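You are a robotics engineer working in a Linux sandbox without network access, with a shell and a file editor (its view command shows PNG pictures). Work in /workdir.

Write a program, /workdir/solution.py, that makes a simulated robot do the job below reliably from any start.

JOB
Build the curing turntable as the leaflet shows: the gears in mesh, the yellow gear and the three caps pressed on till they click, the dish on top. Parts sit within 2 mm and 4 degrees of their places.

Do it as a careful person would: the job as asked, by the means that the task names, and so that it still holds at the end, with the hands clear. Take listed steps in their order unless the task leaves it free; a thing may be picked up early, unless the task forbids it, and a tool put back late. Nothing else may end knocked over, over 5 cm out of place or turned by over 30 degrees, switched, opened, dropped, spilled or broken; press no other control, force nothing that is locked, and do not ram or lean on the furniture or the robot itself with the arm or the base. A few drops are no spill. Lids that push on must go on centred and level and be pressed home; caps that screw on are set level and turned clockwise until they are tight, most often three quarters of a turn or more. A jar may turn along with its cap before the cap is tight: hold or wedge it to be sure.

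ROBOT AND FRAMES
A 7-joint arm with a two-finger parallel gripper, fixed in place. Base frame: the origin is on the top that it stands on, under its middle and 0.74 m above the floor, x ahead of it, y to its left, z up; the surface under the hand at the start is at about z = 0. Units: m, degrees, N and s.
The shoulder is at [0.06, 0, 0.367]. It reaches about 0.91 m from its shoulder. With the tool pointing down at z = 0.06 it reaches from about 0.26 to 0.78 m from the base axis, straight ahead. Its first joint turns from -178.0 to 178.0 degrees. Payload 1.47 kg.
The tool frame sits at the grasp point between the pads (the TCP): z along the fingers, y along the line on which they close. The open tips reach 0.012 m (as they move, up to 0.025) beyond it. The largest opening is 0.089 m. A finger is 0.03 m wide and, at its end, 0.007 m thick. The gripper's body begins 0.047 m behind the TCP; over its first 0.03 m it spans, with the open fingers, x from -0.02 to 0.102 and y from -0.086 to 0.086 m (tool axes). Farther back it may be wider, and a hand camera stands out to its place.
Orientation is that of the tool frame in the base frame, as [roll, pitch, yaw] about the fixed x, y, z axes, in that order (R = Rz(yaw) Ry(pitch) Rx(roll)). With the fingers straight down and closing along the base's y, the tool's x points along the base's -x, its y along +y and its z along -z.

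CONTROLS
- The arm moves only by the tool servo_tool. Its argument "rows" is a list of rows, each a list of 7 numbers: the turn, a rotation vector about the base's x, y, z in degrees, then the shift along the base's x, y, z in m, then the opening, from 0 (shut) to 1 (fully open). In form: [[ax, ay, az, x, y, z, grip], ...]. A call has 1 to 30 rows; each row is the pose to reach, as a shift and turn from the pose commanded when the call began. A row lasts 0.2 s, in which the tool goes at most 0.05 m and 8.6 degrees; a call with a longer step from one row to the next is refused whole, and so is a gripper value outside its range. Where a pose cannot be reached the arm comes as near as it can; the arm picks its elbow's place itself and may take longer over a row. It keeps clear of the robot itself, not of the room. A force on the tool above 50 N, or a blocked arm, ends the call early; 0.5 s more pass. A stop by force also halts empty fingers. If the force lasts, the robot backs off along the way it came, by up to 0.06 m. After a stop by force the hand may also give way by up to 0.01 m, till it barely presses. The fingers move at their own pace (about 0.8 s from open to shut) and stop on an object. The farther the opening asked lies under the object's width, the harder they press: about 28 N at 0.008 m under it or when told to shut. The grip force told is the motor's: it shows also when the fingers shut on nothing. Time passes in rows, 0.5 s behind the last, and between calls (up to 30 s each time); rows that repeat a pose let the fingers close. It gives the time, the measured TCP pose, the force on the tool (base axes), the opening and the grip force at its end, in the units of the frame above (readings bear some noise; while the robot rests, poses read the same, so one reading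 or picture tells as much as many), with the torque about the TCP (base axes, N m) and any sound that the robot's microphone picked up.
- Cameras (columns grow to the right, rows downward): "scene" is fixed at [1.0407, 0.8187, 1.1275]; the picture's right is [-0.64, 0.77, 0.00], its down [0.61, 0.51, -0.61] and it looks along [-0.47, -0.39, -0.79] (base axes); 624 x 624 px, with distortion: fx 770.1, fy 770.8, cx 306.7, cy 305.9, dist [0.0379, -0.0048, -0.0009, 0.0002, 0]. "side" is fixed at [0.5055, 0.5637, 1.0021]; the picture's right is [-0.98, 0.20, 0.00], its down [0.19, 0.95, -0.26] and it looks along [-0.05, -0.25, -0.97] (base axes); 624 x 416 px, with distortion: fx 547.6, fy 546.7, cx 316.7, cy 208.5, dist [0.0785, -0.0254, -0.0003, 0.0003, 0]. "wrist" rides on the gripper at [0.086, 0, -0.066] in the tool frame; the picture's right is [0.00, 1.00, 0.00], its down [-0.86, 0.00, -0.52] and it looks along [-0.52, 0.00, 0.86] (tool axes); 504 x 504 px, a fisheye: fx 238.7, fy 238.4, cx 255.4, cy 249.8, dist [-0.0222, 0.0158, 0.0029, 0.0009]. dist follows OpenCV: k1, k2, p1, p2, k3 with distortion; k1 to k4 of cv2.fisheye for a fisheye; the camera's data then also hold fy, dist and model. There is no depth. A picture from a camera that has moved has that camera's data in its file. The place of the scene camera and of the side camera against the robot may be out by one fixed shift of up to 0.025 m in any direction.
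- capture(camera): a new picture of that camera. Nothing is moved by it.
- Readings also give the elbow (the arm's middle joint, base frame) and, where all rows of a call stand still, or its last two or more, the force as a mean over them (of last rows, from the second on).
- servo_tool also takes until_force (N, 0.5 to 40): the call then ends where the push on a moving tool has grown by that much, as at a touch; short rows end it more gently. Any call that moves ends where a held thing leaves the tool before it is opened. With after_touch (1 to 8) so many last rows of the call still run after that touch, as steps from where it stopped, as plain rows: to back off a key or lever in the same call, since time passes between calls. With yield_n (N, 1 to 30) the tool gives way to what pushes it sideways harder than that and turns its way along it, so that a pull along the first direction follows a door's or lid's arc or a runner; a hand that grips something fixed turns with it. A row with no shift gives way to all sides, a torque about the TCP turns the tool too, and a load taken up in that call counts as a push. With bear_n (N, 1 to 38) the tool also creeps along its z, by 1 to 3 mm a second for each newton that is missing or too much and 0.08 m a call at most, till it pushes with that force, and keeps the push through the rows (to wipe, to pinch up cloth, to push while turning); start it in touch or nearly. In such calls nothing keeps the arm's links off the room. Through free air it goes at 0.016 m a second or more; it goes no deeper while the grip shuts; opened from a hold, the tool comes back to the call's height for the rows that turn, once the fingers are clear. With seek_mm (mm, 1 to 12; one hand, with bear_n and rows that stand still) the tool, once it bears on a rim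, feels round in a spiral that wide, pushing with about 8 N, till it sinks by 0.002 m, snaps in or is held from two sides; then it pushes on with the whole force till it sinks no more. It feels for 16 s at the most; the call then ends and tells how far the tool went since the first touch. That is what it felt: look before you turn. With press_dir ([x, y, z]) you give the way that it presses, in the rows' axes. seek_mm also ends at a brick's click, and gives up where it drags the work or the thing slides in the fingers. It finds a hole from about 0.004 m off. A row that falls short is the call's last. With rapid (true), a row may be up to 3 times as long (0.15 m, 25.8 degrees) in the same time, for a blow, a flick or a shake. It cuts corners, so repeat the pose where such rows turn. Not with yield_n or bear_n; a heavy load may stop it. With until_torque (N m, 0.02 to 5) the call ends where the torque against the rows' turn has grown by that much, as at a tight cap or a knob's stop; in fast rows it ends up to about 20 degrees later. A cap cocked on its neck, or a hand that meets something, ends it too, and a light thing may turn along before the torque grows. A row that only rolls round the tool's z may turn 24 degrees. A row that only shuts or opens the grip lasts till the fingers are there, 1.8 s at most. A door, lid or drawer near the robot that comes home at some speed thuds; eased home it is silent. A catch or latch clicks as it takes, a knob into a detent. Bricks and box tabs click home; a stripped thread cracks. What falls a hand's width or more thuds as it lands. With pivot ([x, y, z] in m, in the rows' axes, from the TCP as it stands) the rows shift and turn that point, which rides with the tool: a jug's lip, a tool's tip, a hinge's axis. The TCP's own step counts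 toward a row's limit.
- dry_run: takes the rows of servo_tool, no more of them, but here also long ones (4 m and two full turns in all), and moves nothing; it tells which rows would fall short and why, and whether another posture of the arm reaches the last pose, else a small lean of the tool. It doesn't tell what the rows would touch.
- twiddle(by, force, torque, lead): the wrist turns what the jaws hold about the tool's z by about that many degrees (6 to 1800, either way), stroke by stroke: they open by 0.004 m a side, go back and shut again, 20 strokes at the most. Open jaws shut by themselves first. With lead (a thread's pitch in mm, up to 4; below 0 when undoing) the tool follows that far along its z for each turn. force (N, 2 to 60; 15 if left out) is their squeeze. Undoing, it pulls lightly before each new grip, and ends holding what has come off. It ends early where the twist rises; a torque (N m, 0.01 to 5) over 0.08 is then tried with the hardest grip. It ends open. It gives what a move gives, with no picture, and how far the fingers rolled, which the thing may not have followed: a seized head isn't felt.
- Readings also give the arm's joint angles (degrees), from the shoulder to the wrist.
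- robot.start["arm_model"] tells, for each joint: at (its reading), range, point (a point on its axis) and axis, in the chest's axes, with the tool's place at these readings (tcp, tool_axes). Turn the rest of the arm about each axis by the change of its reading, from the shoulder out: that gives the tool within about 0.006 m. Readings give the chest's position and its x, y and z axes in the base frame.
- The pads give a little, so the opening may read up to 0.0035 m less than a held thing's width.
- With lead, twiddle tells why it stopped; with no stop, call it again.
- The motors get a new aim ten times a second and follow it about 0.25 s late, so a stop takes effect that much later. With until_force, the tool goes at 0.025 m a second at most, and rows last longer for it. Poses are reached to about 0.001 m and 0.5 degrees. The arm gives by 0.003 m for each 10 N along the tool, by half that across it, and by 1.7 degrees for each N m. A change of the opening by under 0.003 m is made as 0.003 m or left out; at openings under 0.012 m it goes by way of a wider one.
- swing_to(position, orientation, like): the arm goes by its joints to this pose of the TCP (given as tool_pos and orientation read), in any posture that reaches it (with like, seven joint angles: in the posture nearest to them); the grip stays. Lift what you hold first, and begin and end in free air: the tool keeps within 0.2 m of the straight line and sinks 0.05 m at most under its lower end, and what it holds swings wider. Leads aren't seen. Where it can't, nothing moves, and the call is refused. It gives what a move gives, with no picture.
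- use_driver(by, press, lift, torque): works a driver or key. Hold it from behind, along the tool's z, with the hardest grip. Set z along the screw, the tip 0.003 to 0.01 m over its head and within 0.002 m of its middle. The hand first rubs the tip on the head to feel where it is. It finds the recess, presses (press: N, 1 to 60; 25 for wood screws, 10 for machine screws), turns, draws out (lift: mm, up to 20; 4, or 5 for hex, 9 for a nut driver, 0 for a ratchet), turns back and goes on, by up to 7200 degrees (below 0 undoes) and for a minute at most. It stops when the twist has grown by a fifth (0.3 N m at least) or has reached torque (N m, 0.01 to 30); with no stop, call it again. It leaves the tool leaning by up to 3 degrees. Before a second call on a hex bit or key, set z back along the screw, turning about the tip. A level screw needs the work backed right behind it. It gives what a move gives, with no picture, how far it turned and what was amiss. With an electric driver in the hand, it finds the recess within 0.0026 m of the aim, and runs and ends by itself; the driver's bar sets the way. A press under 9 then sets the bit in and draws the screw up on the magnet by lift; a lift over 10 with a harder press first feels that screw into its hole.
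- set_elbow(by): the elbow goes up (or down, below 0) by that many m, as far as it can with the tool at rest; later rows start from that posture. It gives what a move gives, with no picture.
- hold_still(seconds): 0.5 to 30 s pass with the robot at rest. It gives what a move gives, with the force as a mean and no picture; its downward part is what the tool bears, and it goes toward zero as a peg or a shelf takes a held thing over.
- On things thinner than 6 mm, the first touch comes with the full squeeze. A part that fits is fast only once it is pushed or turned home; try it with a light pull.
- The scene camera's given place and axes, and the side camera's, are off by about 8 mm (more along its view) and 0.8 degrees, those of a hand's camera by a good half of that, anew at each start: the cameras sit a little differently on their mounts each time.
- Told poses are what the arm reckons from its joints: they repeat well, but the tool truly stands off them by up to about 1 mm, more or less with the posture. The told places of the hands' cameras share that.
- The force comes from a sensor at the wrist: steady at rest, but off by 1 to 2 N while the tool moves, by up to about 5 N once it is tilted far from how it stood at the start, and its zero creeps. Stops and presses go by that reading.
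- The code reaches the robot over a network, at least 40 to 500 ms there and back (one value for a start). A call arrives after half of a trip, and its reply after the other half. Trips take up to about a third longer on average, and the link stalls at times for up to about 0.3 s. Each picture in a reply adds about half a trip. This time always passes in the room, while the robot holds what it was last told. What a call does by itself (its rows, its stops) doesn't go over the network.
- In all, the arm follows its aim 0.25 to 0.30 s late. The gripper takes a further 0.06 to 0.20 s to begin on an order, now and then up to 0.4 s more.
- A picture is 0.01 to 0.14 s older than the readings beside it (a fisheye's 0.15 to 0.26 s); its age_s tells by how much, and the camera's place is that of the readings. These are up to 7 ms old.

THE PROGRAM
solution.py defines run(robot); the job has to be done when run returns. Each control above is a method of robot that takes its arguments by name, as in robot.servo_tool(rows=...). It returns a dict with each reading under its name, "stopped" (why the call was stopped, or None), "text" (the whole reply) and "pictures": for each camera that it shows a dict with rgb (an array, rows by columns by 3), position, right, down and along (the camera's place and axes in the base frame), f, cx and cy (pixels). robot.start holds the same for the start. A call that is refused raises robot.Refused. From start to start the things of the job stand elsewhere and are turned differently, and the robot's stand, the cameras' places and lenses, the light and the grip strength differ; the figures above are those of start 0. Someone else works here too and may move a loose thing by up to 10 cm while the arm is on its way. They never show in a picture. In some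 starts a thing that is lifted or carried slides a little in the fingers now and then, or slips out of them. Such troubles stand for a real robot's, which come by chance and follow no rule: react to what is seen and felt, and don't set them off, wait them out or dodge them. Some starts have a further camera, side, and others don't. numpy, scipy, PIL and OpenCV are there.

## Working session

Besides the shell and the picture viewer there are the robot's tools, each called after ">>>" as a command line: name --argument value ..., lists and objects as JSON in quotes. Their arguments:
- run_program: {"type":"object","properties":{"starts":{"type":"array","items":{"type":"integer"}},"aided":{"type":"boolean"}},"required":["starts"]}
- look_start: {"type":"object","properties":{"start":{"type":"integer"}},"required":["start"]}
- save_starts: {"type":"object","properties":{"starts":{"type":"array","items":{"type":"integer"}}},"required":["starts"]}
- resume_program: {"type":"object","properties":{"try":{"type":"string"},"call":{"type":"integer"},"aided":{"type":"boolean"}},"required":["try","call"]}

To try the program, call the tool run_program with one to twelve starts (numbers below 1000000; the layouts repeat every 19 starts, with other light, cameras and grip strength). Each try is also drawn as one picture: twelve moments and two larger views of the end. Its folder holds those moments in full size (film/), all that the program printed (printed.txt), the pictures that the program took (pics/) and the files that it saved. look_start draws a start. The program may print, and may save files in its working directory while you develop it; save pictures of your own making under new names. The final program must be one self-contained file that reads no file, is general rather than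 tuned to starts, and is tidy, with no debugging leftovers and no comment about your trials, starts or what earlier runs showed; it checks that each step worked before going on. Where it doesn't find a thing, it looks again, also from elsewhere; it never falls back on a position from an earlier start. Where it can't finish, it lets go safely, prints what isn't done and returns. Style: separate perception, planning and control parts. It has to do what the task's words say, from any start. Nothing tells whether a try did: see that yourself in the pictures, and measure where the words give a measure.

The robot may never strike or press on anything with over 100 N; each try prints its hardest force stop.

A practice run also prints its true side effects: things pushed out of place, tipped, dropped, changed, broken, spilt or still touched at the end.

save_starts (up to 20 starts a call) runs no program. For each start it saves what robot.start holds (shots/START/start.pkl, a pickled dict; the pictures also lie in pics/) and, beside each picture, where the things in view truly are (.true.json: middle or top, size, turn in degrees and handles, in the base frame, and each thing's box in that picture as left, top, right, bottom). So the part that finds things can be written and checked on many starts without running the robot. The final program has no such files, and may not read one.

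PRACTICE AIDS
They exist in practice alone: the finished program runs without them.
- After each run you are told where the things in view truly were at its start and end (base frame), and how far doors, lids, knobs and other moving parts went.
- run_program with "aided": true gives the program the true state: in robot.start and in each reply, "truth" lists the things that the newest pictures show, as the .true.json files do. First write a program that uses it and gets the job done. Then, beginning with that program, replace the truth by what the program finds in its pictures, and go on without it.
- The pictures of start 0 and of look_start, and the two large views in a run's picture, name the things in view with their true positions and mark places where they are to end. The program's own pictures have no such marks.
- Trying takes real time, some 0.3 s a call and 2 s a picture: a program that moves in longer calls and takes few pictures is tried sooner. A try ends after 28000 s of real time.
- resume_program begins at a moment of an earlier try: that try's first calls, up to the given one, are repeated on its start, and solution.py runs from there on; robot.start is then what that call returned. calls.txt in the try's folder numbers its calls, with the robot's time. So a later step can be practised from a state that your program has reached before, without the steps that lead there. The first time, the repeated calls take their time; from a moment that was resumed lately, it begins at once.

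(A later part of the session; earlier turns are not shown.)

```bash
cd /workdir; ls; ls runs | tail -20; wc -l src/*.py; nproc
```

```text
__pycache__
all_src
cam.py
exp1.py
exp2.py
exp3.py
exp4.py
explib.py
g1.py
g2.py
g3.py
geo.py
lib.py
m1.png
m2.png
m4.pkl
mk.sh
mont.py
pics
pp.py
q.pkl
q2.pkl
room.py
rp.py
runs
shots
solution.py
src
start0
t1.py
t2.py
t3.py
t4.py
t5.py
t6.py
t7.py
tr.py
v1.py
v2.py
v3.py
004_start0
005_start0
006_start13
006_start3
006_start5
006_start6
006_start8
006_start9
007_start12
008_start12
009_start12
010_start12
011_start0
011_start1
011_start10
011_start11
011_start18
011_start3
011_start4
011_start9
  120 src/00_head.py
  279 src/10_shapes.py
  217 src/20_perception.py
   65 src/22_search.py
  157 src/24_bench.py
  246 src/30_planning.py
  147 src/40_control.py
  202 src/50_job.py
   69 src/dev.py
 1502 total
2
```

```bash
cd /workdir; cat src/00_head.py src/10_shapes.py
```

```text
"""Builds the curing turntable: drive gear, idlers, caps, ring gear, dish.

Lengths are in millimetres, angles in degrees and forces in newtons; only the
class Arm speaks metres to the robot.  Poses are 4 x 4 matrices.
"""
from dataclasses import dataclass, replace
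from functools import cache
from itertools import product

import cv2
import numpy as np
from scipy import ndimage
from scipy.spatial.transform import Rotation

UP = np.array([0.0, 0.0, 1.0])


class Failure(Exception):
    """A step did not work."""


# =============================================================================
# Geometry
# =============================================================================

def frame(place=(0, 0, 0), turn=(0, 0, 0)):
    """The pose with this origin and this rotation vector."""
    pose = np.eye(4)
    pose[:3, :3] = Rotation.from_rotvec(np.array(turn, float), degrees=True).as_matrix()
    pose[:3, 3] = place
    return pose


def spin(angle):
    return frame(turn=(0, 0, angle))


def inv(pose):
    return np.linalg.inv(pose)


def apply(pose, points):
    return np.asarray(points) @ pose[:3, :3].T + pose[:3, 3]


def lifted(pose, height):
    return frame(height * UP) @ pose


def turn_between(a, b):
    """The rotation vector, in base axes, that takes pose a to pose b."""
    return Rotation.from_matrix(b[:3, :3] @ a[:3, :3].T).as_rotvec(degrees=True)


def unit(vectors):
    return vectors / (np.linalg.norm(vectors, axis=-1, keepdims=True) + 1e-12)


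def wrap(angle, period=360.0):
    return (angle + period / 2) % period - period / 2


def along(angle):
    """Level unit vectors that point at these angles."""
    a = np.radians(angle)
    return np.stack([np.cos(a), np.sin(a), np.zeros_like(a)], -1)


def bearing(vector):
    return np.degrees(np.arctan2(vector[..., 1], vector[..., 0]))


def yaw_of(pose):
    return float(bearing(pose[:3, 0]))


def tilt_of(pose):
    return float(np.degrees(np.arccos(np.clip(pose[2, 2], -1, 1))))


def level_gap(a, b):
    return float(np.linalg.norm(np.asarray(a)[:2] - np.asarray(b)[:2]))


def pointing(axis):
    """The least rotation that takes the z axis to this direction."""
    normal = np.cross(UP, axis)
    angle = np.degrees(np.arctan2(np.linalg.norm(normal), axis[2]))
    return frame(turn=angle * (unit(normal) if np.linalg.norm(normal) > 1e-9 else along(0.0)))


def line(start, goal, step=30.0, turn_step=7.5):
    """Poses at even steps from start to goal, without the start."""
    shift, turn = goal[:3, 3] - start[:3, 3], turn_between(start, goal)
    count = int(np.ceil(max(np.linalg.norm(shift) / step, np.linalg.norm(turn) / turn_step, 1)))
    return [frame(start[:3, 3] + share * shift, share * turn) @ frame(-start[:3, 3]) @ start
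            for share in np.arange(1, count + 1) / count]


FLIP = frame(turn=(180, 0, 0))


def tool_pose(place, heading, lean=0.0):
    """Fingers down, the camera's side towards heading, the tips leaning that way."""
    return frame(place, heading * UP) @ frame(turn=(0, -lean, 0)) @ FLIP


# The hand, in the tool frame.
FULL_OPENING = 88.7
SHOULDER = np.array([60.0, 0.0, 367.0])
NOMINAL_MOUNT = frame((86.5, 0, -66.0), (0, -31.16, 0)) @ spin(90)


def tip_reach(opening):
    """How far the finger tips reach beyond the TCP; the linkage swings them."""
    return float(np.sqrt(55.0 ** 2 - (opening / 2 - 9.0) ** 2) - 30.0)


def azimuth(place):
    return float(bearing(np.asarray(place)[:2] - SHOULDER[:2]))


# =============================================================================
# Shapes of the kit and of the hand
# =============================================================================
# A shape has its origin in the middle of its underside.  It tells which points
# are solid and lists its edges as rows of: point, tangent, outward direction,
# kind, weight.

OUTLINE, CREASE, BRIGHT, DARK = range(4)
BOARD_TOP = 8.0


def edge_rows(points, tangents, outward, kind, weight=1.0):
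    rows = np.empty((len(points), 11))
    rows[:, 0:3], rows[:, 3:6], rows[:, 6:9] = points, tangents, outward
    rows[:, 9], rows[:, 10] = kind, weight
    return rows


def circle(radius, height, kind, centre=(0, 0), spacing=1.5, weight=1.0):
    angles = np.linspace(0, 360, int(2 * np.pi * radius / spacing), endpoint=False)
    out = along(angles)
    return edge_rows(radius * out + [*centre[:2], height], along(angles + 90), out, kind, weight)


def segment(a, b, kind, count, weight=1.0):
    a, b = np.array(a, float), np.array(b, float)
    shares = (np.arange(count)[:, None] + 0.5) / count
    return edge_rows(a + shares * (b - a), unit(b - a), 0, kind, weight)


def flanks(radius, low, high, eye, kind, centre=(0, 0), weight=1.0):
    """The two lines along which the eye sees a cylinder's side end."""
    offset = eye[:2] - centre[:2]
    half = np.degrees(np.arccos(min(1.0, radius / (np.linalg.norm(offset) + 1e-9))))
    feet = [radius * along(bearing(offset) + side * half) + [*centre[:2], 0] for side in (1, -1)]
    count = max(3, int((high - low) / 2))
    return np.vstack([segment(foot + low * UP, foot + high * UP, kind, count, weight) for foot in feet])


def repeated(rows, count):
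    """The edges copied round the z axis."""
    copies = []
    for angle in np.arange(count) * 360 / count:
        copy = rows.copy()
        copy[:, :9] = apply(spin(angle), rows[:, :9].reshape(-1, 3)).reshape(-1, 9)
        copies.append(copy)
    return np.vstack(copies)


def cylindrical(points):
    return np.hypot(points[..., 0], points[..., 1]), points[..., 2]


@dataclass
class Patch:
    """How a shape looks from above: a band of its colour, and a band round it that lacks it."""
    height: float
    inside: tuple
    around: tuple
    cell: float
    sides: tuple = None
    yaws: tuple = (0.0,)

    def kernels(self, yaw):
        """The bands lie at these distances from the middle, or from a rectangle with these sides."""
        size = np.hypot(*(np.array(self.sides or (0, 0)) / 2 + self.around[1])) if self.sides else self.around[1]
        steps = self.cell * np.arange(-int(size / self.cell), int(size / self.cell) + 1)
        points = apply(spin(-yaw), np.stack([*np.meshgrid(steps, steps), np.zeros((len(steps),) * 2)], -1))[..., :2]
        distance = (np.abs(points) - np.array(self.sides) / 2).max(-1) if self.sides else np.linalg.norm(points, axis=-1)
        return [((distance >= low) & (distance <= high)).astype(np.float32) for low, high in (self.inside, self.around)]


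class Gear:
    radius, height, teeth = 17.3, 18.0, 12
    patch, clear = Patch(9.0, (0, 14), (22, 28), 2.5), 0.76
    root, face, hub, roof = 11.9, 10.0, 8.0, 1.5
    stations, half_widths = (11.7, 14.3, 17.3), (1.5, 1.6, 0.6)

    def __init__(self, name, colour, bore):
        self.name, self.colour, self.bore = name, colour, bore

    def solid(self, points):
        r, z = cylindrical(points)
        across = np.abs(r * np.radians(wrap(bearing(points), 360 / self.teeth)))
        taper = np.minimum(1, np.minimum(z, self.face - z) / self.roof)
        tooth = (r < self.radius) & (across < taper * np.interp(r, self.stations, self.half_widths))
        return (z > 0) & (((z < self.face) & (tooth | (r < self.root))) | ((z < self.height) & (r < self.hub)))

    def edges(self, eye):
        tooth = []
        for side in (1, -1):
            corners = np.column_stack([self.stations, side * np.array(self.half_widths), np.zeros(3)])
            for z in (self.roof, self.face - self.roof):
                tooth += [segment(a + z * UP, b + z * UP, OUTLINE, 2) for a, b in zip(corners, corners[1:])]
            tooth += [segment(c + self.roof * UP, c + (self.face - self.roof) * UP, OUTLINE, 3) for c in corners[1:]]
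        return np.vstack([repeated(np.vstack(tooth), self.teeth),
                          circle(self.root, 0, OUTLINE), circle(self.root, self.face, OUTLINE),
                          circle(self.hub, self.height, BRIGHT, spacing=1.0),
                          circle(self.bore, self.height, DARK, spacing=0.7)])


class Cap:
    name, colour, radius, height, teeth = "cap", "white", 7.0, 11.0, 0
    patch, clear = Patch(8.0, (0, 5.1), (11, 16), 2.5), 0.68

    def solid(self, points):
        r, z = cylindrical(points)
        return (r < self.radius) & (z > 0) & (z < self.height)

    def edges(self, eye):
        return np.vstack([circle(self.radius, self.height, CREASE, spacing=1.0),
                          circle(self.radius, 0, CREASE, spacing=1.0),
                          flanks(self.radius, 1, self.height - 1, eye, OUTLINE)])


class Ring:
    name, colour, radius, height, teeth = "ring", "blue", 54.0, 33.0, 36
    patch, clear = Patch(25.0, (46, 54), (64, 72), 4.0), 0.45
    inner, face, pinch = 49.0, 10.0, 14.0
    stations, half_widths = (43.0, 48.0), (0.7, 2.4)

    def solid(self, points):
        r, z = cylindrical(points)
        across = np.abs(r * np.radians(wrap(bearing(points), 360 / self.teeth)))
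        tooth = (r > self.stations[0]) & (across < np.interp(r, self.stations, self.half_widths))
        band = (z < self.face) & (tooth | (r > self.stations[1]))
        return (z > 0) & (r < self.radius) & (band | ((z < self.height) & (r > self.inner)))

    def edges(self, eye):
        tooth = []
        for side in (1, -1):
            tip, foot = np.column_stack([self.stations, side * np.array(self.half_widths), np.zeros(2)])
            tooth += [segment(tip + z * UP, foot + z * UP, OUTLINE, 2) for z in (0, self.face)]
            tooth.append(segment(tip, tip + self.face * UP, OUTLINE, 2))
        return np.vstack([repeated(np.vstack(tooth), self.teeth),
                          circle(self.radius, self.height, OUTLINE, spacing=3),
                          circle(self.inner, self.height, DARK, spacing=3),
                          circle(self.radius, 0, OUTLINE, spacing=3),
                          flanks(self.radius, 2, self.height - 2, eye, OUTLINE)])


class Dish:
    name, colour, radius, height, teeth = "dish", "white", 57.2, 23.0, 0
    patch, clear = Patch(17.0, (0, 56), (63, 72), 4.0), 0.65
    inner, underside, floor, spigot, pinch = 54.0, 6.0, 8.8, 48.0, 11.5

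    def solid(self, points):
        r, z = cylindrical(points)
        wall = (r > self.inner) & (z < self.height)
        return ((r < self.radius) & (z > self.underside) & (wall | (z < self.floor))
                | (r < self.spigot) & (z > 0) & (z < self.floor))

    def edges(self, eye):
        return np.vstack([circle(self.radius, self.height, CREASE, spacing=3),
                          circle(self.inner, self.height, DARK, spacing=3),
                          circle(self.radius, self.underside, OUTLINE, spacing=3, weight=0.5),
                          flanks(self.radius, self.underside + 2, self.height - 2, eye, OUTLINE)])


class Base:
    """The motor box.  Axle 0 is the drive shaft, axles 1 to 3 carry the idlers."""
    name, colour, radius, height = "base", "dark", 83.5, 77.0
    patch = Patch(48.0, (-25, -4), (14, 24), 4.0, (118, 118), tuple(np.arange(0.0, 90, 6)))
    core = ((-59, -59, 0), (59, 59, 52))
    half, deck, seat, bevel = 59.0, 52.0, 53.0, 3.5
    axles = np.vstack([np.zeros(3), 30.0 * along(np.array([90.0, 210.0, 330.0]))])
    axle_radii, axle_tops, collars = (2.3, 2.9, 2.9, 2.9), (68.3, 77.0, 77.0, 77.0), (5.0, 6.0, 6.0, 6.0)

    def solid(self, points):
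        z = points[..., 2]
        inside = (np.abs(points[..., :2]).max(-1) < self.half - 0.3 * self.bevel) & (z < self.deck - 0.3 * self.bevel)
        for axle, radius, top in zip(self.axles, self.axle_radii, self.axle_tops):
            inside |= (cylindrical(points - axle)[0] < radius) & (z < top)
        return inside & (z > 0)

    def edges(self, eye):
        rows = []
        core = self.half - self.bevel
        for angle in range(0, 360, 90):
            out, side = along(float(angle)), along(angle + 90.0)
            for middle, run, span, hint in (
                    (core * out + (self.deck - self.bevel) * UP, side, core - 3, out + UP),
                    (core * out + self.bevel * UP, side, core - 3, out - UP),
                    (core * (out + side) + self.deck / 2 * UP, UP, self.deck / 2 - 4, out + side)):
                normal = unit(np.cross(run, eye - middle))
                normal *= np.sign(normal @ hint)
                if normal @ unit(hint) > 0.72:
                    middle = middle + self.bevel * normal
                    rows.append(segment(middle - span * run, middle + span * run, CREASE, int(span / 2), 0.5))
        for axle, radius, top, collar in zip(self.axles, self.axle_radii, self.axle_tops, self.collars):
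            rows.append(circle(collar, self.seat, BRIGHT, axle, spacing=1.2))
            rows.append(flanks(radius, self.seat + 3, top - 2, eye, CREASE, axle, weight=0.4))
        return np.vstack(rows)


class Board:
    """The sheet that the kit is laid out on."""
    name, colour, radius, height = "board", "grey", 311.0, BOARD_TOP
    core = ((-280, -135, 0), (280, 135, BOARD_TOP))
    patch = Patch(BOARD_TOP, (-25, -3), (3, 21), 6.0, (560, 270), tuple(np.arange(0.0, 180, 3)))

    def solid(self, points):
        return np.all((points > self.core[0]) & (points < self.core[1]), axis=-1)

    def edges(self, eye):
        corners = np.array(self.core[1]) * [(1, 1, 1), (-1, 1, 1), (-1, -1, 1), (1, -1, 1)]
        return np.vstack([segment(a, b, CREASE, 40) for a, b in zip(corners, np.roll(corners, 1, 0))])


BOARD, BASE, RING, DISH, CAP = Board(), Base(), Ring(), Dish(), Cap()
DRIVE, IDLER = Gear("drive gear", "yellow", 2.65), Gear("idler", "orange", 3.2)


class Part:
    """A shape at a pose.  A part that has a carrier moves along with it."""

    def __init__(self, shape, pose, carrier=None):
        self.shape, self.carrier = shape, carrier
        self.pose = pose

    @property
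    def pose(self):
        return self.local if self.carrier is None else self.carrier.pose @ self.local

    @pose.setter
    def pose(self, pose):
        self.local = pose if self.carrier is None else inv(self.carrier.pose) @ pose

    @property
    def middle(self):
        return apply(self.pose, self.shape.height / 2 * UP)

    @property
    def points(self):
        return apply(self.pose, skin(self.shape))


@cache
def skin(shape):
    """Points all over a shape's surface."""
    cell = float(np.clip(shape.radius / 16, 0.7, 3.0))
    steps = cell * np.arange(-int(shape.radius / cell) - 1, int(shape.radius / cell) + 2)
    heights = np.linspace(0.01, shape.height - 0.01, int(shape.height / cell) + 1)
    grid = np.stack(np.meshgrid(steps, steps, heights), -1)
    solid = shape.solid(grid)
    return grid[solid & ~ndimage.binary_erosion(solid)]


@dataclass(frozen=True)
class Slot:
    """A place in the turntable: the shape that goes there, its axle and its height on the base."""
    shape: object
    axle: int
    height: float
    clicks: bool = False

    def pose(self, base):
        return base.pose @ frame(BASE.axles[self.axle] + self.height * UP)


STEPS = (Slot(DRIVE, 0, 53.0, clicks=True),
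         *(Slot(IDLER, axle, 53.0) for axle in (1, 2, 3)),
         *(Slot(CAP, axle, 71.0, clicks=True) for axle in (1, 2, 3)),
         Slot(RING, 0, 52.0),
         Slot(DISH, 0, 79.0))


def hand_boxes(opening):
    """Boxes (low corner, high corner) that enclose the hand, in the tool frame."""
    tip, face = tip_reach(opening), opening / 2
    boxes = [((-22, -face - 44, -80), (104, face + 44, -47)), ((-45, -60, -260), (104, 60, -80))]
    for half_x, inside, outside, low, high in ((15.2, 0, 7.2, -20, 0), (15.5, 0, 12, -38, -20),
                                               (17, 0, 25, -50, -38), (19, -6, 43, -72, -50)):
        for side in (1, -1):
            y = sorted([side * (face + inside), side * (face + outside)])
            boxes.append(((-half_x, y[0], tip + low), (half_x, y[1], tip + high)))
    return np.array(boxes, float)
```

```bash
cd /workdir; cat src/20_perception.py src/22_search.py
```

```text
# =============================================================================
# Perception: cameras and model fitting
# =============================================================================

def told_camera(picture):
    pose = frame(np.array(picture["position"]) * 1000)
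    axes = np.column_stack([picture["right"], picture["down"], picture["along"]])
    pose[:3, :3] = Rotation.from_matrix(axes).as_matrix()
    return pose


class Mount:
    """Where the wrist camera truly sits in the tool frame."""

    def __init__(self):
        self.pose = NOMINAL_MOUNT.copy()


class View:
    """A picture and the camera that took it; mount is None for a fixed camera."""

    def __init__(self, picture, mount=None, opening=FULL_OPENING):
        self.rgb = np.asarray(picture["rgb"], np.float32)
        self.lens = picture
        self.mount, self.opening = mount, opening
        self.told = told_camera(picture)
        self.tool = self.told @ inv(NOMINAL_MOUNT)

    @property
    def camera(self):
        return self.told if self.mount is None else self.tool @ self.mount.pose

    @property
    def eye(self):
        return self.camera[:3, 3]

    def pixels(self, local):
        """Where points given in the camera's axes show in the picture."""
        k = np.r_[self.lens.get("dist", ()), np.zeros(5)]
        x, y, z = np.moveaxis(local, -1, 0)
        if self.lens.get("model") == "fisheye":
            r = np.hypot(x, y) + 1e-9
            angle = np.arctan2(r, z)
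            gain = angle * np.polyval([k[3], k[2], k[1], k[0], 1], angle ** 2) / r
            x, y = x * gain, y * gain
        else:
            x, y = (np.clip(v / np.maximum(z, 1e-3), -1.2, 1.2) for v in (x, y))
            r2 = x * x + y * y
            gain = np.polyval([k[4], k[1], k[0], 1], r2)
            x, y = (x * gain + 2 * k[2] * x * y + k[3] * (r2 + 2 * x * x),
                    y * gain + k[2] * (r2 + 2 * y * y) + 2 * k[3] * x * y)
        f = self.lens["f"]
        return np.stack([self.lens["cx"] + f * x, self.lens["cy"] + self.lens.get("fy", f) * y], -1)

    def project(self, points):
        return self.pixels(apply(inv(self.camera), points))

    def sample(self, pixels, image=None, method=cv2.INTER_LINEAR):
        """Colours at a two-dimensional array of pixel places."""
        return cv2.remap(self.rgb if image is None else image, pixels.astype(np.float32), None, method,
                         borderMode=cv2.BORDER_REPLICATE)

    def sees(self, points, margin=6):
        """Which points lie in the picture and are not behind the hand."""
        pixels = self.project(points)
        size = np.array(self.rgb.shape[1::-1])
        seen = np.all((pixels > margin) & (pixels < size - margin), axis=-1)
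        if self.mount is None:
            return seen
        seen &= np.linalg.norm(pixels - size / 2, axis=-1) < 0.54 * size[0] - margin
        fingers = hand_boxes(self.opening)[2:] + [[-0.5, -0.5, 0], [0.5, 0.5, 0.5]]
        for box in [*fingers, ((-30, -62, -90), (34, 62, -46))]:
            seen[seen] = ~behind(self.tool, box, points[seen], self.eye)
        return seen


def behind(pose, box, points, eye):
    """Which points a box (low corner, high corner, in the pose's axes) hides from the eye."""
    to_local = inv(pose)
    eye = apply(to_local, eye)
    slopes = 1 / (apply(to_local, points) - eye + 1e-9)
    a, b = (box[0] - eye) * slopes, (box[1] - eye) * slopes
    enter, leave = np.minimum(a, b).max(-1), np.maximum(a, b).min(-1)
    return (enter < leave) & (enter < 1) & (leave > 0)


def blocked(part, points, eye, beyond=False, step=0.6):
    """Which sight lines from the eye to the points (or on beyond them) meet the part."""
    to_local = inv(part.pose)
    points, eye = apply(to_local, points), apply(to_local, eye)
    shape = part.shape
    rays = unit(points - eye)
    size = np.hypot(shape.radius, shape.height / 2)
    offset = shape.height / 2 * UP - eye
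    nearest = rays @ offset
    chord = np.sqrt(np.maximum(size ** 2 - offset @ offset + nearest ** 2, 0))
    end = nearest + chord
    if not beyond:
        end = np.minimum(end, np.linalg.norm(points - eye, axis=1) - 0.4)
    near = (chord > 0) & (end > nearest - chord)
    hit = np.zeros(len(points), bool)
    if near.any():
        depths = end[near, None] - np.arange(0, (end - nearest + chord)[near].max(), step)
        hit[near] = shape.solid((eye + depths[..., None] * rays[near, None]).astype(np.float32)).any(1)
    return hit


def visible_edges(part, view, others):
    """The part's edges that this view shows, in the part's own frame."""
    eye = view.eye
    rows = part.shape.edges(apply(inv(part.pose), eye))
    rows = rows[view.sees(apply(part.pose, rows[:, :3]))]
    points = apply(part.pose, rows[:, :3])
    across = np.cross(rows[:, 3:6] @ part.pose[:3, :3].T, unit(points - eye))
    keep = np.linalg.norm(across, axis=1) > 0.3
    across = unit(across)
    tested = np.isin(rows[:, 9], (OUTLINE, BRIGHT))
    sides = [[blocked(part, (points + gap * side * across)[tested], eye, beyond=True) for side in (1, -1)]
             for gap in (0.35, 0.9)]
    free = np.zeros(len(rows), bool)
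    free[tested] = (sides[0][0] != sides[0][1]) & (sides[1][0] == sides[0][0]) & (sides[1][1] == sides[0][1])
    rows[free, 9] = OUTLINE
    outline = rows[:, 9] == OUTLINE
    keep &= free | ~outline
    nudged = points + 0.5 * unit(eye - points)
    keep[~outline] &= ~(blocked(part, (nudged + 0.15 * across)[~outline], eye)
                        & blocked(part, (nudged - 0.15 * across)[~outline], eye))
    for other in others:
        if other is not part:
            for side in (1, -1):
                keep[keep] = ~blocked(other, (points + 0.6 * side * across)[keep], eye, step=1.2)
    return rows[keep]


def find_edges(view, part, rows, window):
    """Search across each edge.  Gives the pixels found, their normals and their contrast."""
    points = apply(part.pose, rows[:, :3])
    pixels = view.project(points)
    tangents = unit(view.project(apply(part.pose, rows[:, :3] + 0.1 * rows[:, 3:6])) - pixels)
    normals = tangents[:, ::-1] * [1, -1]
    outward = view.project(apply(part.pose, rows[:, :3] + 0.1 * rows[:, 6:9])) - pixels
    normals *= np.where((outward * normals).sum(1) < 0, -1, 1)[:, None]
    offsets = np.arange(-window - 1.5, window + 1.51, 0.25)
    lines = pixels[:, None] + offsets[:, None] * normals[:, None]
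    profile = sum(view.sample(lines + shift * tangents[:, None], method=cv2.INTER_CUBIC)
                  for shift in (-0.6, 0, 0.6)) / 3
    slope = 4 * ndimage.gaussian_filter1d(profile, 2.0, axis=1, order=1)
    kind = rows[:, 9:10]
    contrast = np.where(kind == BRIGHT, -slope.mean(-1),
                        np.where(kind == DARK, slope.mean(-1), np.sqrt((slope ** 2).mean(-1))))
    peak = (contrast[:, 1:-1] >= contrast[:, :-2]) & (contrast[:, 1:-1] > contrast[:, 2:])
    peak &= np.abs(offsets[1:-1]) <= window + 0.01
    merit = np.where(peak, np.sqrt(np.maximum(contrast[:, 1:-1], 0)), 0) * np.exp(-0.5 * (offsets[1:-1] / window) ** 2)
    index, best = np.arange(len(rows)), merit.argmax(1)
    before, top, after = (contrast[index, best + k] for k in range(3))
    fine = np.clip(0.5 * (before - after) / np.minimum(before - 2 * top + after, -1e-6), -1, 1)
    found = pixels + (offsets[best + 1] + 0.25 * fine)[:, None] * normals
    shade = np.clip(130 / (profile[index, best + 1].mean(-1) + 10), 1, 3)
    return found, normals, np.where(merit[index, best] > 0, shade * top, 0)


def nudge(pose, change, pivot=(0, 0, 0)):
    """Shift and turn a pose along its own axes, about a point of its own."""
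    return pose @ frame(pivot) @ frame(change[:3], change[3:]) @ frame(-np.array(pivot, float))


def fit(views, free, others=(), windows=(4, 2.5, 1.5, 1.5), mount_slack=None):
    """Move parts until their edges lie on those in the views.

    free maps each part to the shifts and turns (six standard deviations, along
    its own axes) that it may make; the others only hide edges.  With
    mount_slack the camera's mount is fitted as well.  Gives the support: the
    share of the free parts' edges that the views bear out.
    """
    parts = list(free)
    scene = parts + [other for other in others if other not in free]
    slack = np.concatenate([np.array(free[part], float) for part in parts] + [mount_slack or np.zeros(6)])
    prior = 1 / np.maximum(slack, 1e-5) ** 2
    total = np.zeros(len(slack))
    for round_, window in enumerate(windows):
        if round_ % 2 == 0:
            edges = [(view, part, visible_edges(part, view, scene)) for view in views for part in parts]
        matches = [(view, part, rows, *find_edges(view, part, rows, window)) for view, part, rows in edges if len(rows)]
        for _ in range(3):
            normal_matrix, gradient = np.diag(prior), -prior * total
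            borne_out, expected = 0.0, 10.0
            for view, part, rows, found, normals, contrast in matches:
                jacobian, miss = edge_equations(view, part, parts, apply(part.pose, rows[:, :3]), found, normals)
                sure = rows[:, 10] * np.clip((contrast - 1.5) / 5, 0, 1)
                weight = sure / (1 + (miss / max(0.4, window / 3)) ** 2) / 0.8 ** 2
                normal_matrix += jacobian.T @ (weight[:, None] * jacobian)
                gradient += jacobian.T @ (weight * miss)
                borne_out += (sure * (np.abs(miss) < 0.8)).sum()
                expected += rows[:, 10].sum()
            change = np.linalg.solve(normal_matrix, gradient)
            total += change
            for part, share in zip(parts, change.reshape(-1, 6)):
                part.pose = nudge(part.pose, share, part.shape.height / 2 * UP)
            if mount_slack:
                views[0].mount.pose = nudge(views[0].mount.pose, change[-6:])
    return float(borne_out / expected)


def edge_equations(view, part, parts, points, found, normals):
    """How far each edge misses, and how that changes with the poses of the parts and of the mount."""
    pixels = view.project(points)
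    slope = np.stack([((view.project(points + 0.01 * axis) - pixels) * normals).sum(1) / 0.01 for axis in np.eye(3)], 1)

    def effect(pose, pivot):
        own = slope @ pose[:3, :3]
        return np.hstack([own, np.radians(np.cross(apply(inv(pose), points) - pivot, own))])

    columns = [effect(mover.pose, mover.shape.height / 2 * UP) if mover in (part, part.carrier)
               else np.zeros((len(points), 6)) for mover in parts]
    return np.hstack([*columns, -effect(view.camera, 0)]), ((found - pixels) * normals).sum(1)


# =============================================================================
# Perception: searching the bench
# =============================================================================

def likeness(rgb, colour):
    """How much each pixel looks like the colour."""
    red, green, blue = np.moveaxis(np.log(rgb + 10), -1, 0)
    if colour == "yellow":
        return np.clip((2 * green - blue - red - 0.25) / 0.35, 0, 1)
    if colour == "orange":
        return np.clip((red - green - 0.33) / 0.2, 0, 1)
    if colour == "blue":
        return np.clip((blue - red - 0.3) / 0.25, 0, 1)
    if colour == "grey":
        return np.clip((blue - red) / 0.3, -1, 0.3)
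    if colour == "white":
        return np.minimum(red, blue) / 0.7
    return -(np.maximum(red, blue) + np.abs(red - blue)) / 0.9


def search(views, shape, centre, reach, levels, screens=(), limit=6):
    """Places where the views agree that a patch of the shape's colour and outline lies.

    The views are laid flat on a plane through the part, for each level that it
    might stand on.  Gives (score, Part) pairs, the best first.
    """
    cell = shape.patch.cell
    steps = np.arange(-reach, reach + cell, cell)
    grid = np.stack([*np.meshgrid(centre[0] + steps, centre[1] + steps), np.zeros((len(steps),) * 2)], -1)
    scores, poses = [], []
    for level in levels:
        plane = grid + (level + shape.patch.height) * UP
        plans = []
        for view in views:
            seen = view.sees(plane)
            for screen in screens:
                seen &= ~behind(screen.pose, screen.shape.core, plane, view.eye)
            plans.append((view.sample(view.project(plane), likeness(view.rgb, shape.colour)), seen.astype(np.float32)))
        for yaw in shape.patch.yaws:
            inside, around = shape.patch.kernels(yaw)
            each = np.sort([patch_score(plan, seen, inside, around) for plan, seen in plans], axis=0)
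            count = np.isfinite(each).sum(0)
            middle = [np.take_along_axis(each, index[None], 0)[0] for index in ((count - 1) // 2, count // 2)]
            scores.append(np.where(count >= 2, 0.7 * middle[0] + 0.3 * middle[1], 0))
            poses.append(frame(level * UP, yaw * UP))
    best, which = np.max(scores, axis=0), np.argmax(scores, axis=0)
    found = []
    while len(found) < limit and best.max() > 0.15:
        index = np.unravel_index(best.argmax(), best.shape)
        found.append((float(best[index]), Part(shape, frame(grid[index]) @ poses[which[index]])))
        best[np.linalg.norm(grid - grid[index], axis=-1) < max(1.4 * shape.radius, 21)] = 0
    return found


def patch_score(plan, seen, inside, around):
    """By how much a patch stands out from all that is round it; infinite where it is out of sight."""
    def mean(values, kernel):
        return cv2.filter2D(values, -1, kernel / kernel.sum(), borderType=cv2.BORDER_CONSTANT)

    share_in, share_around = mean(seen, inside), mean(seen, around)
    level, square = (mean(seen * plan ** power, around) / np.maximum(share_around, 0.1) for power in (1, 2))
    score = mean(seen * plan, inside) / np.maximum(share_in, 0.1) - level - np.sqrt(np.maximum(square - level ** 2, 0))
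    return np.where((share_in > 0.75) & (share_around > 0.6), score, np.inf)
```

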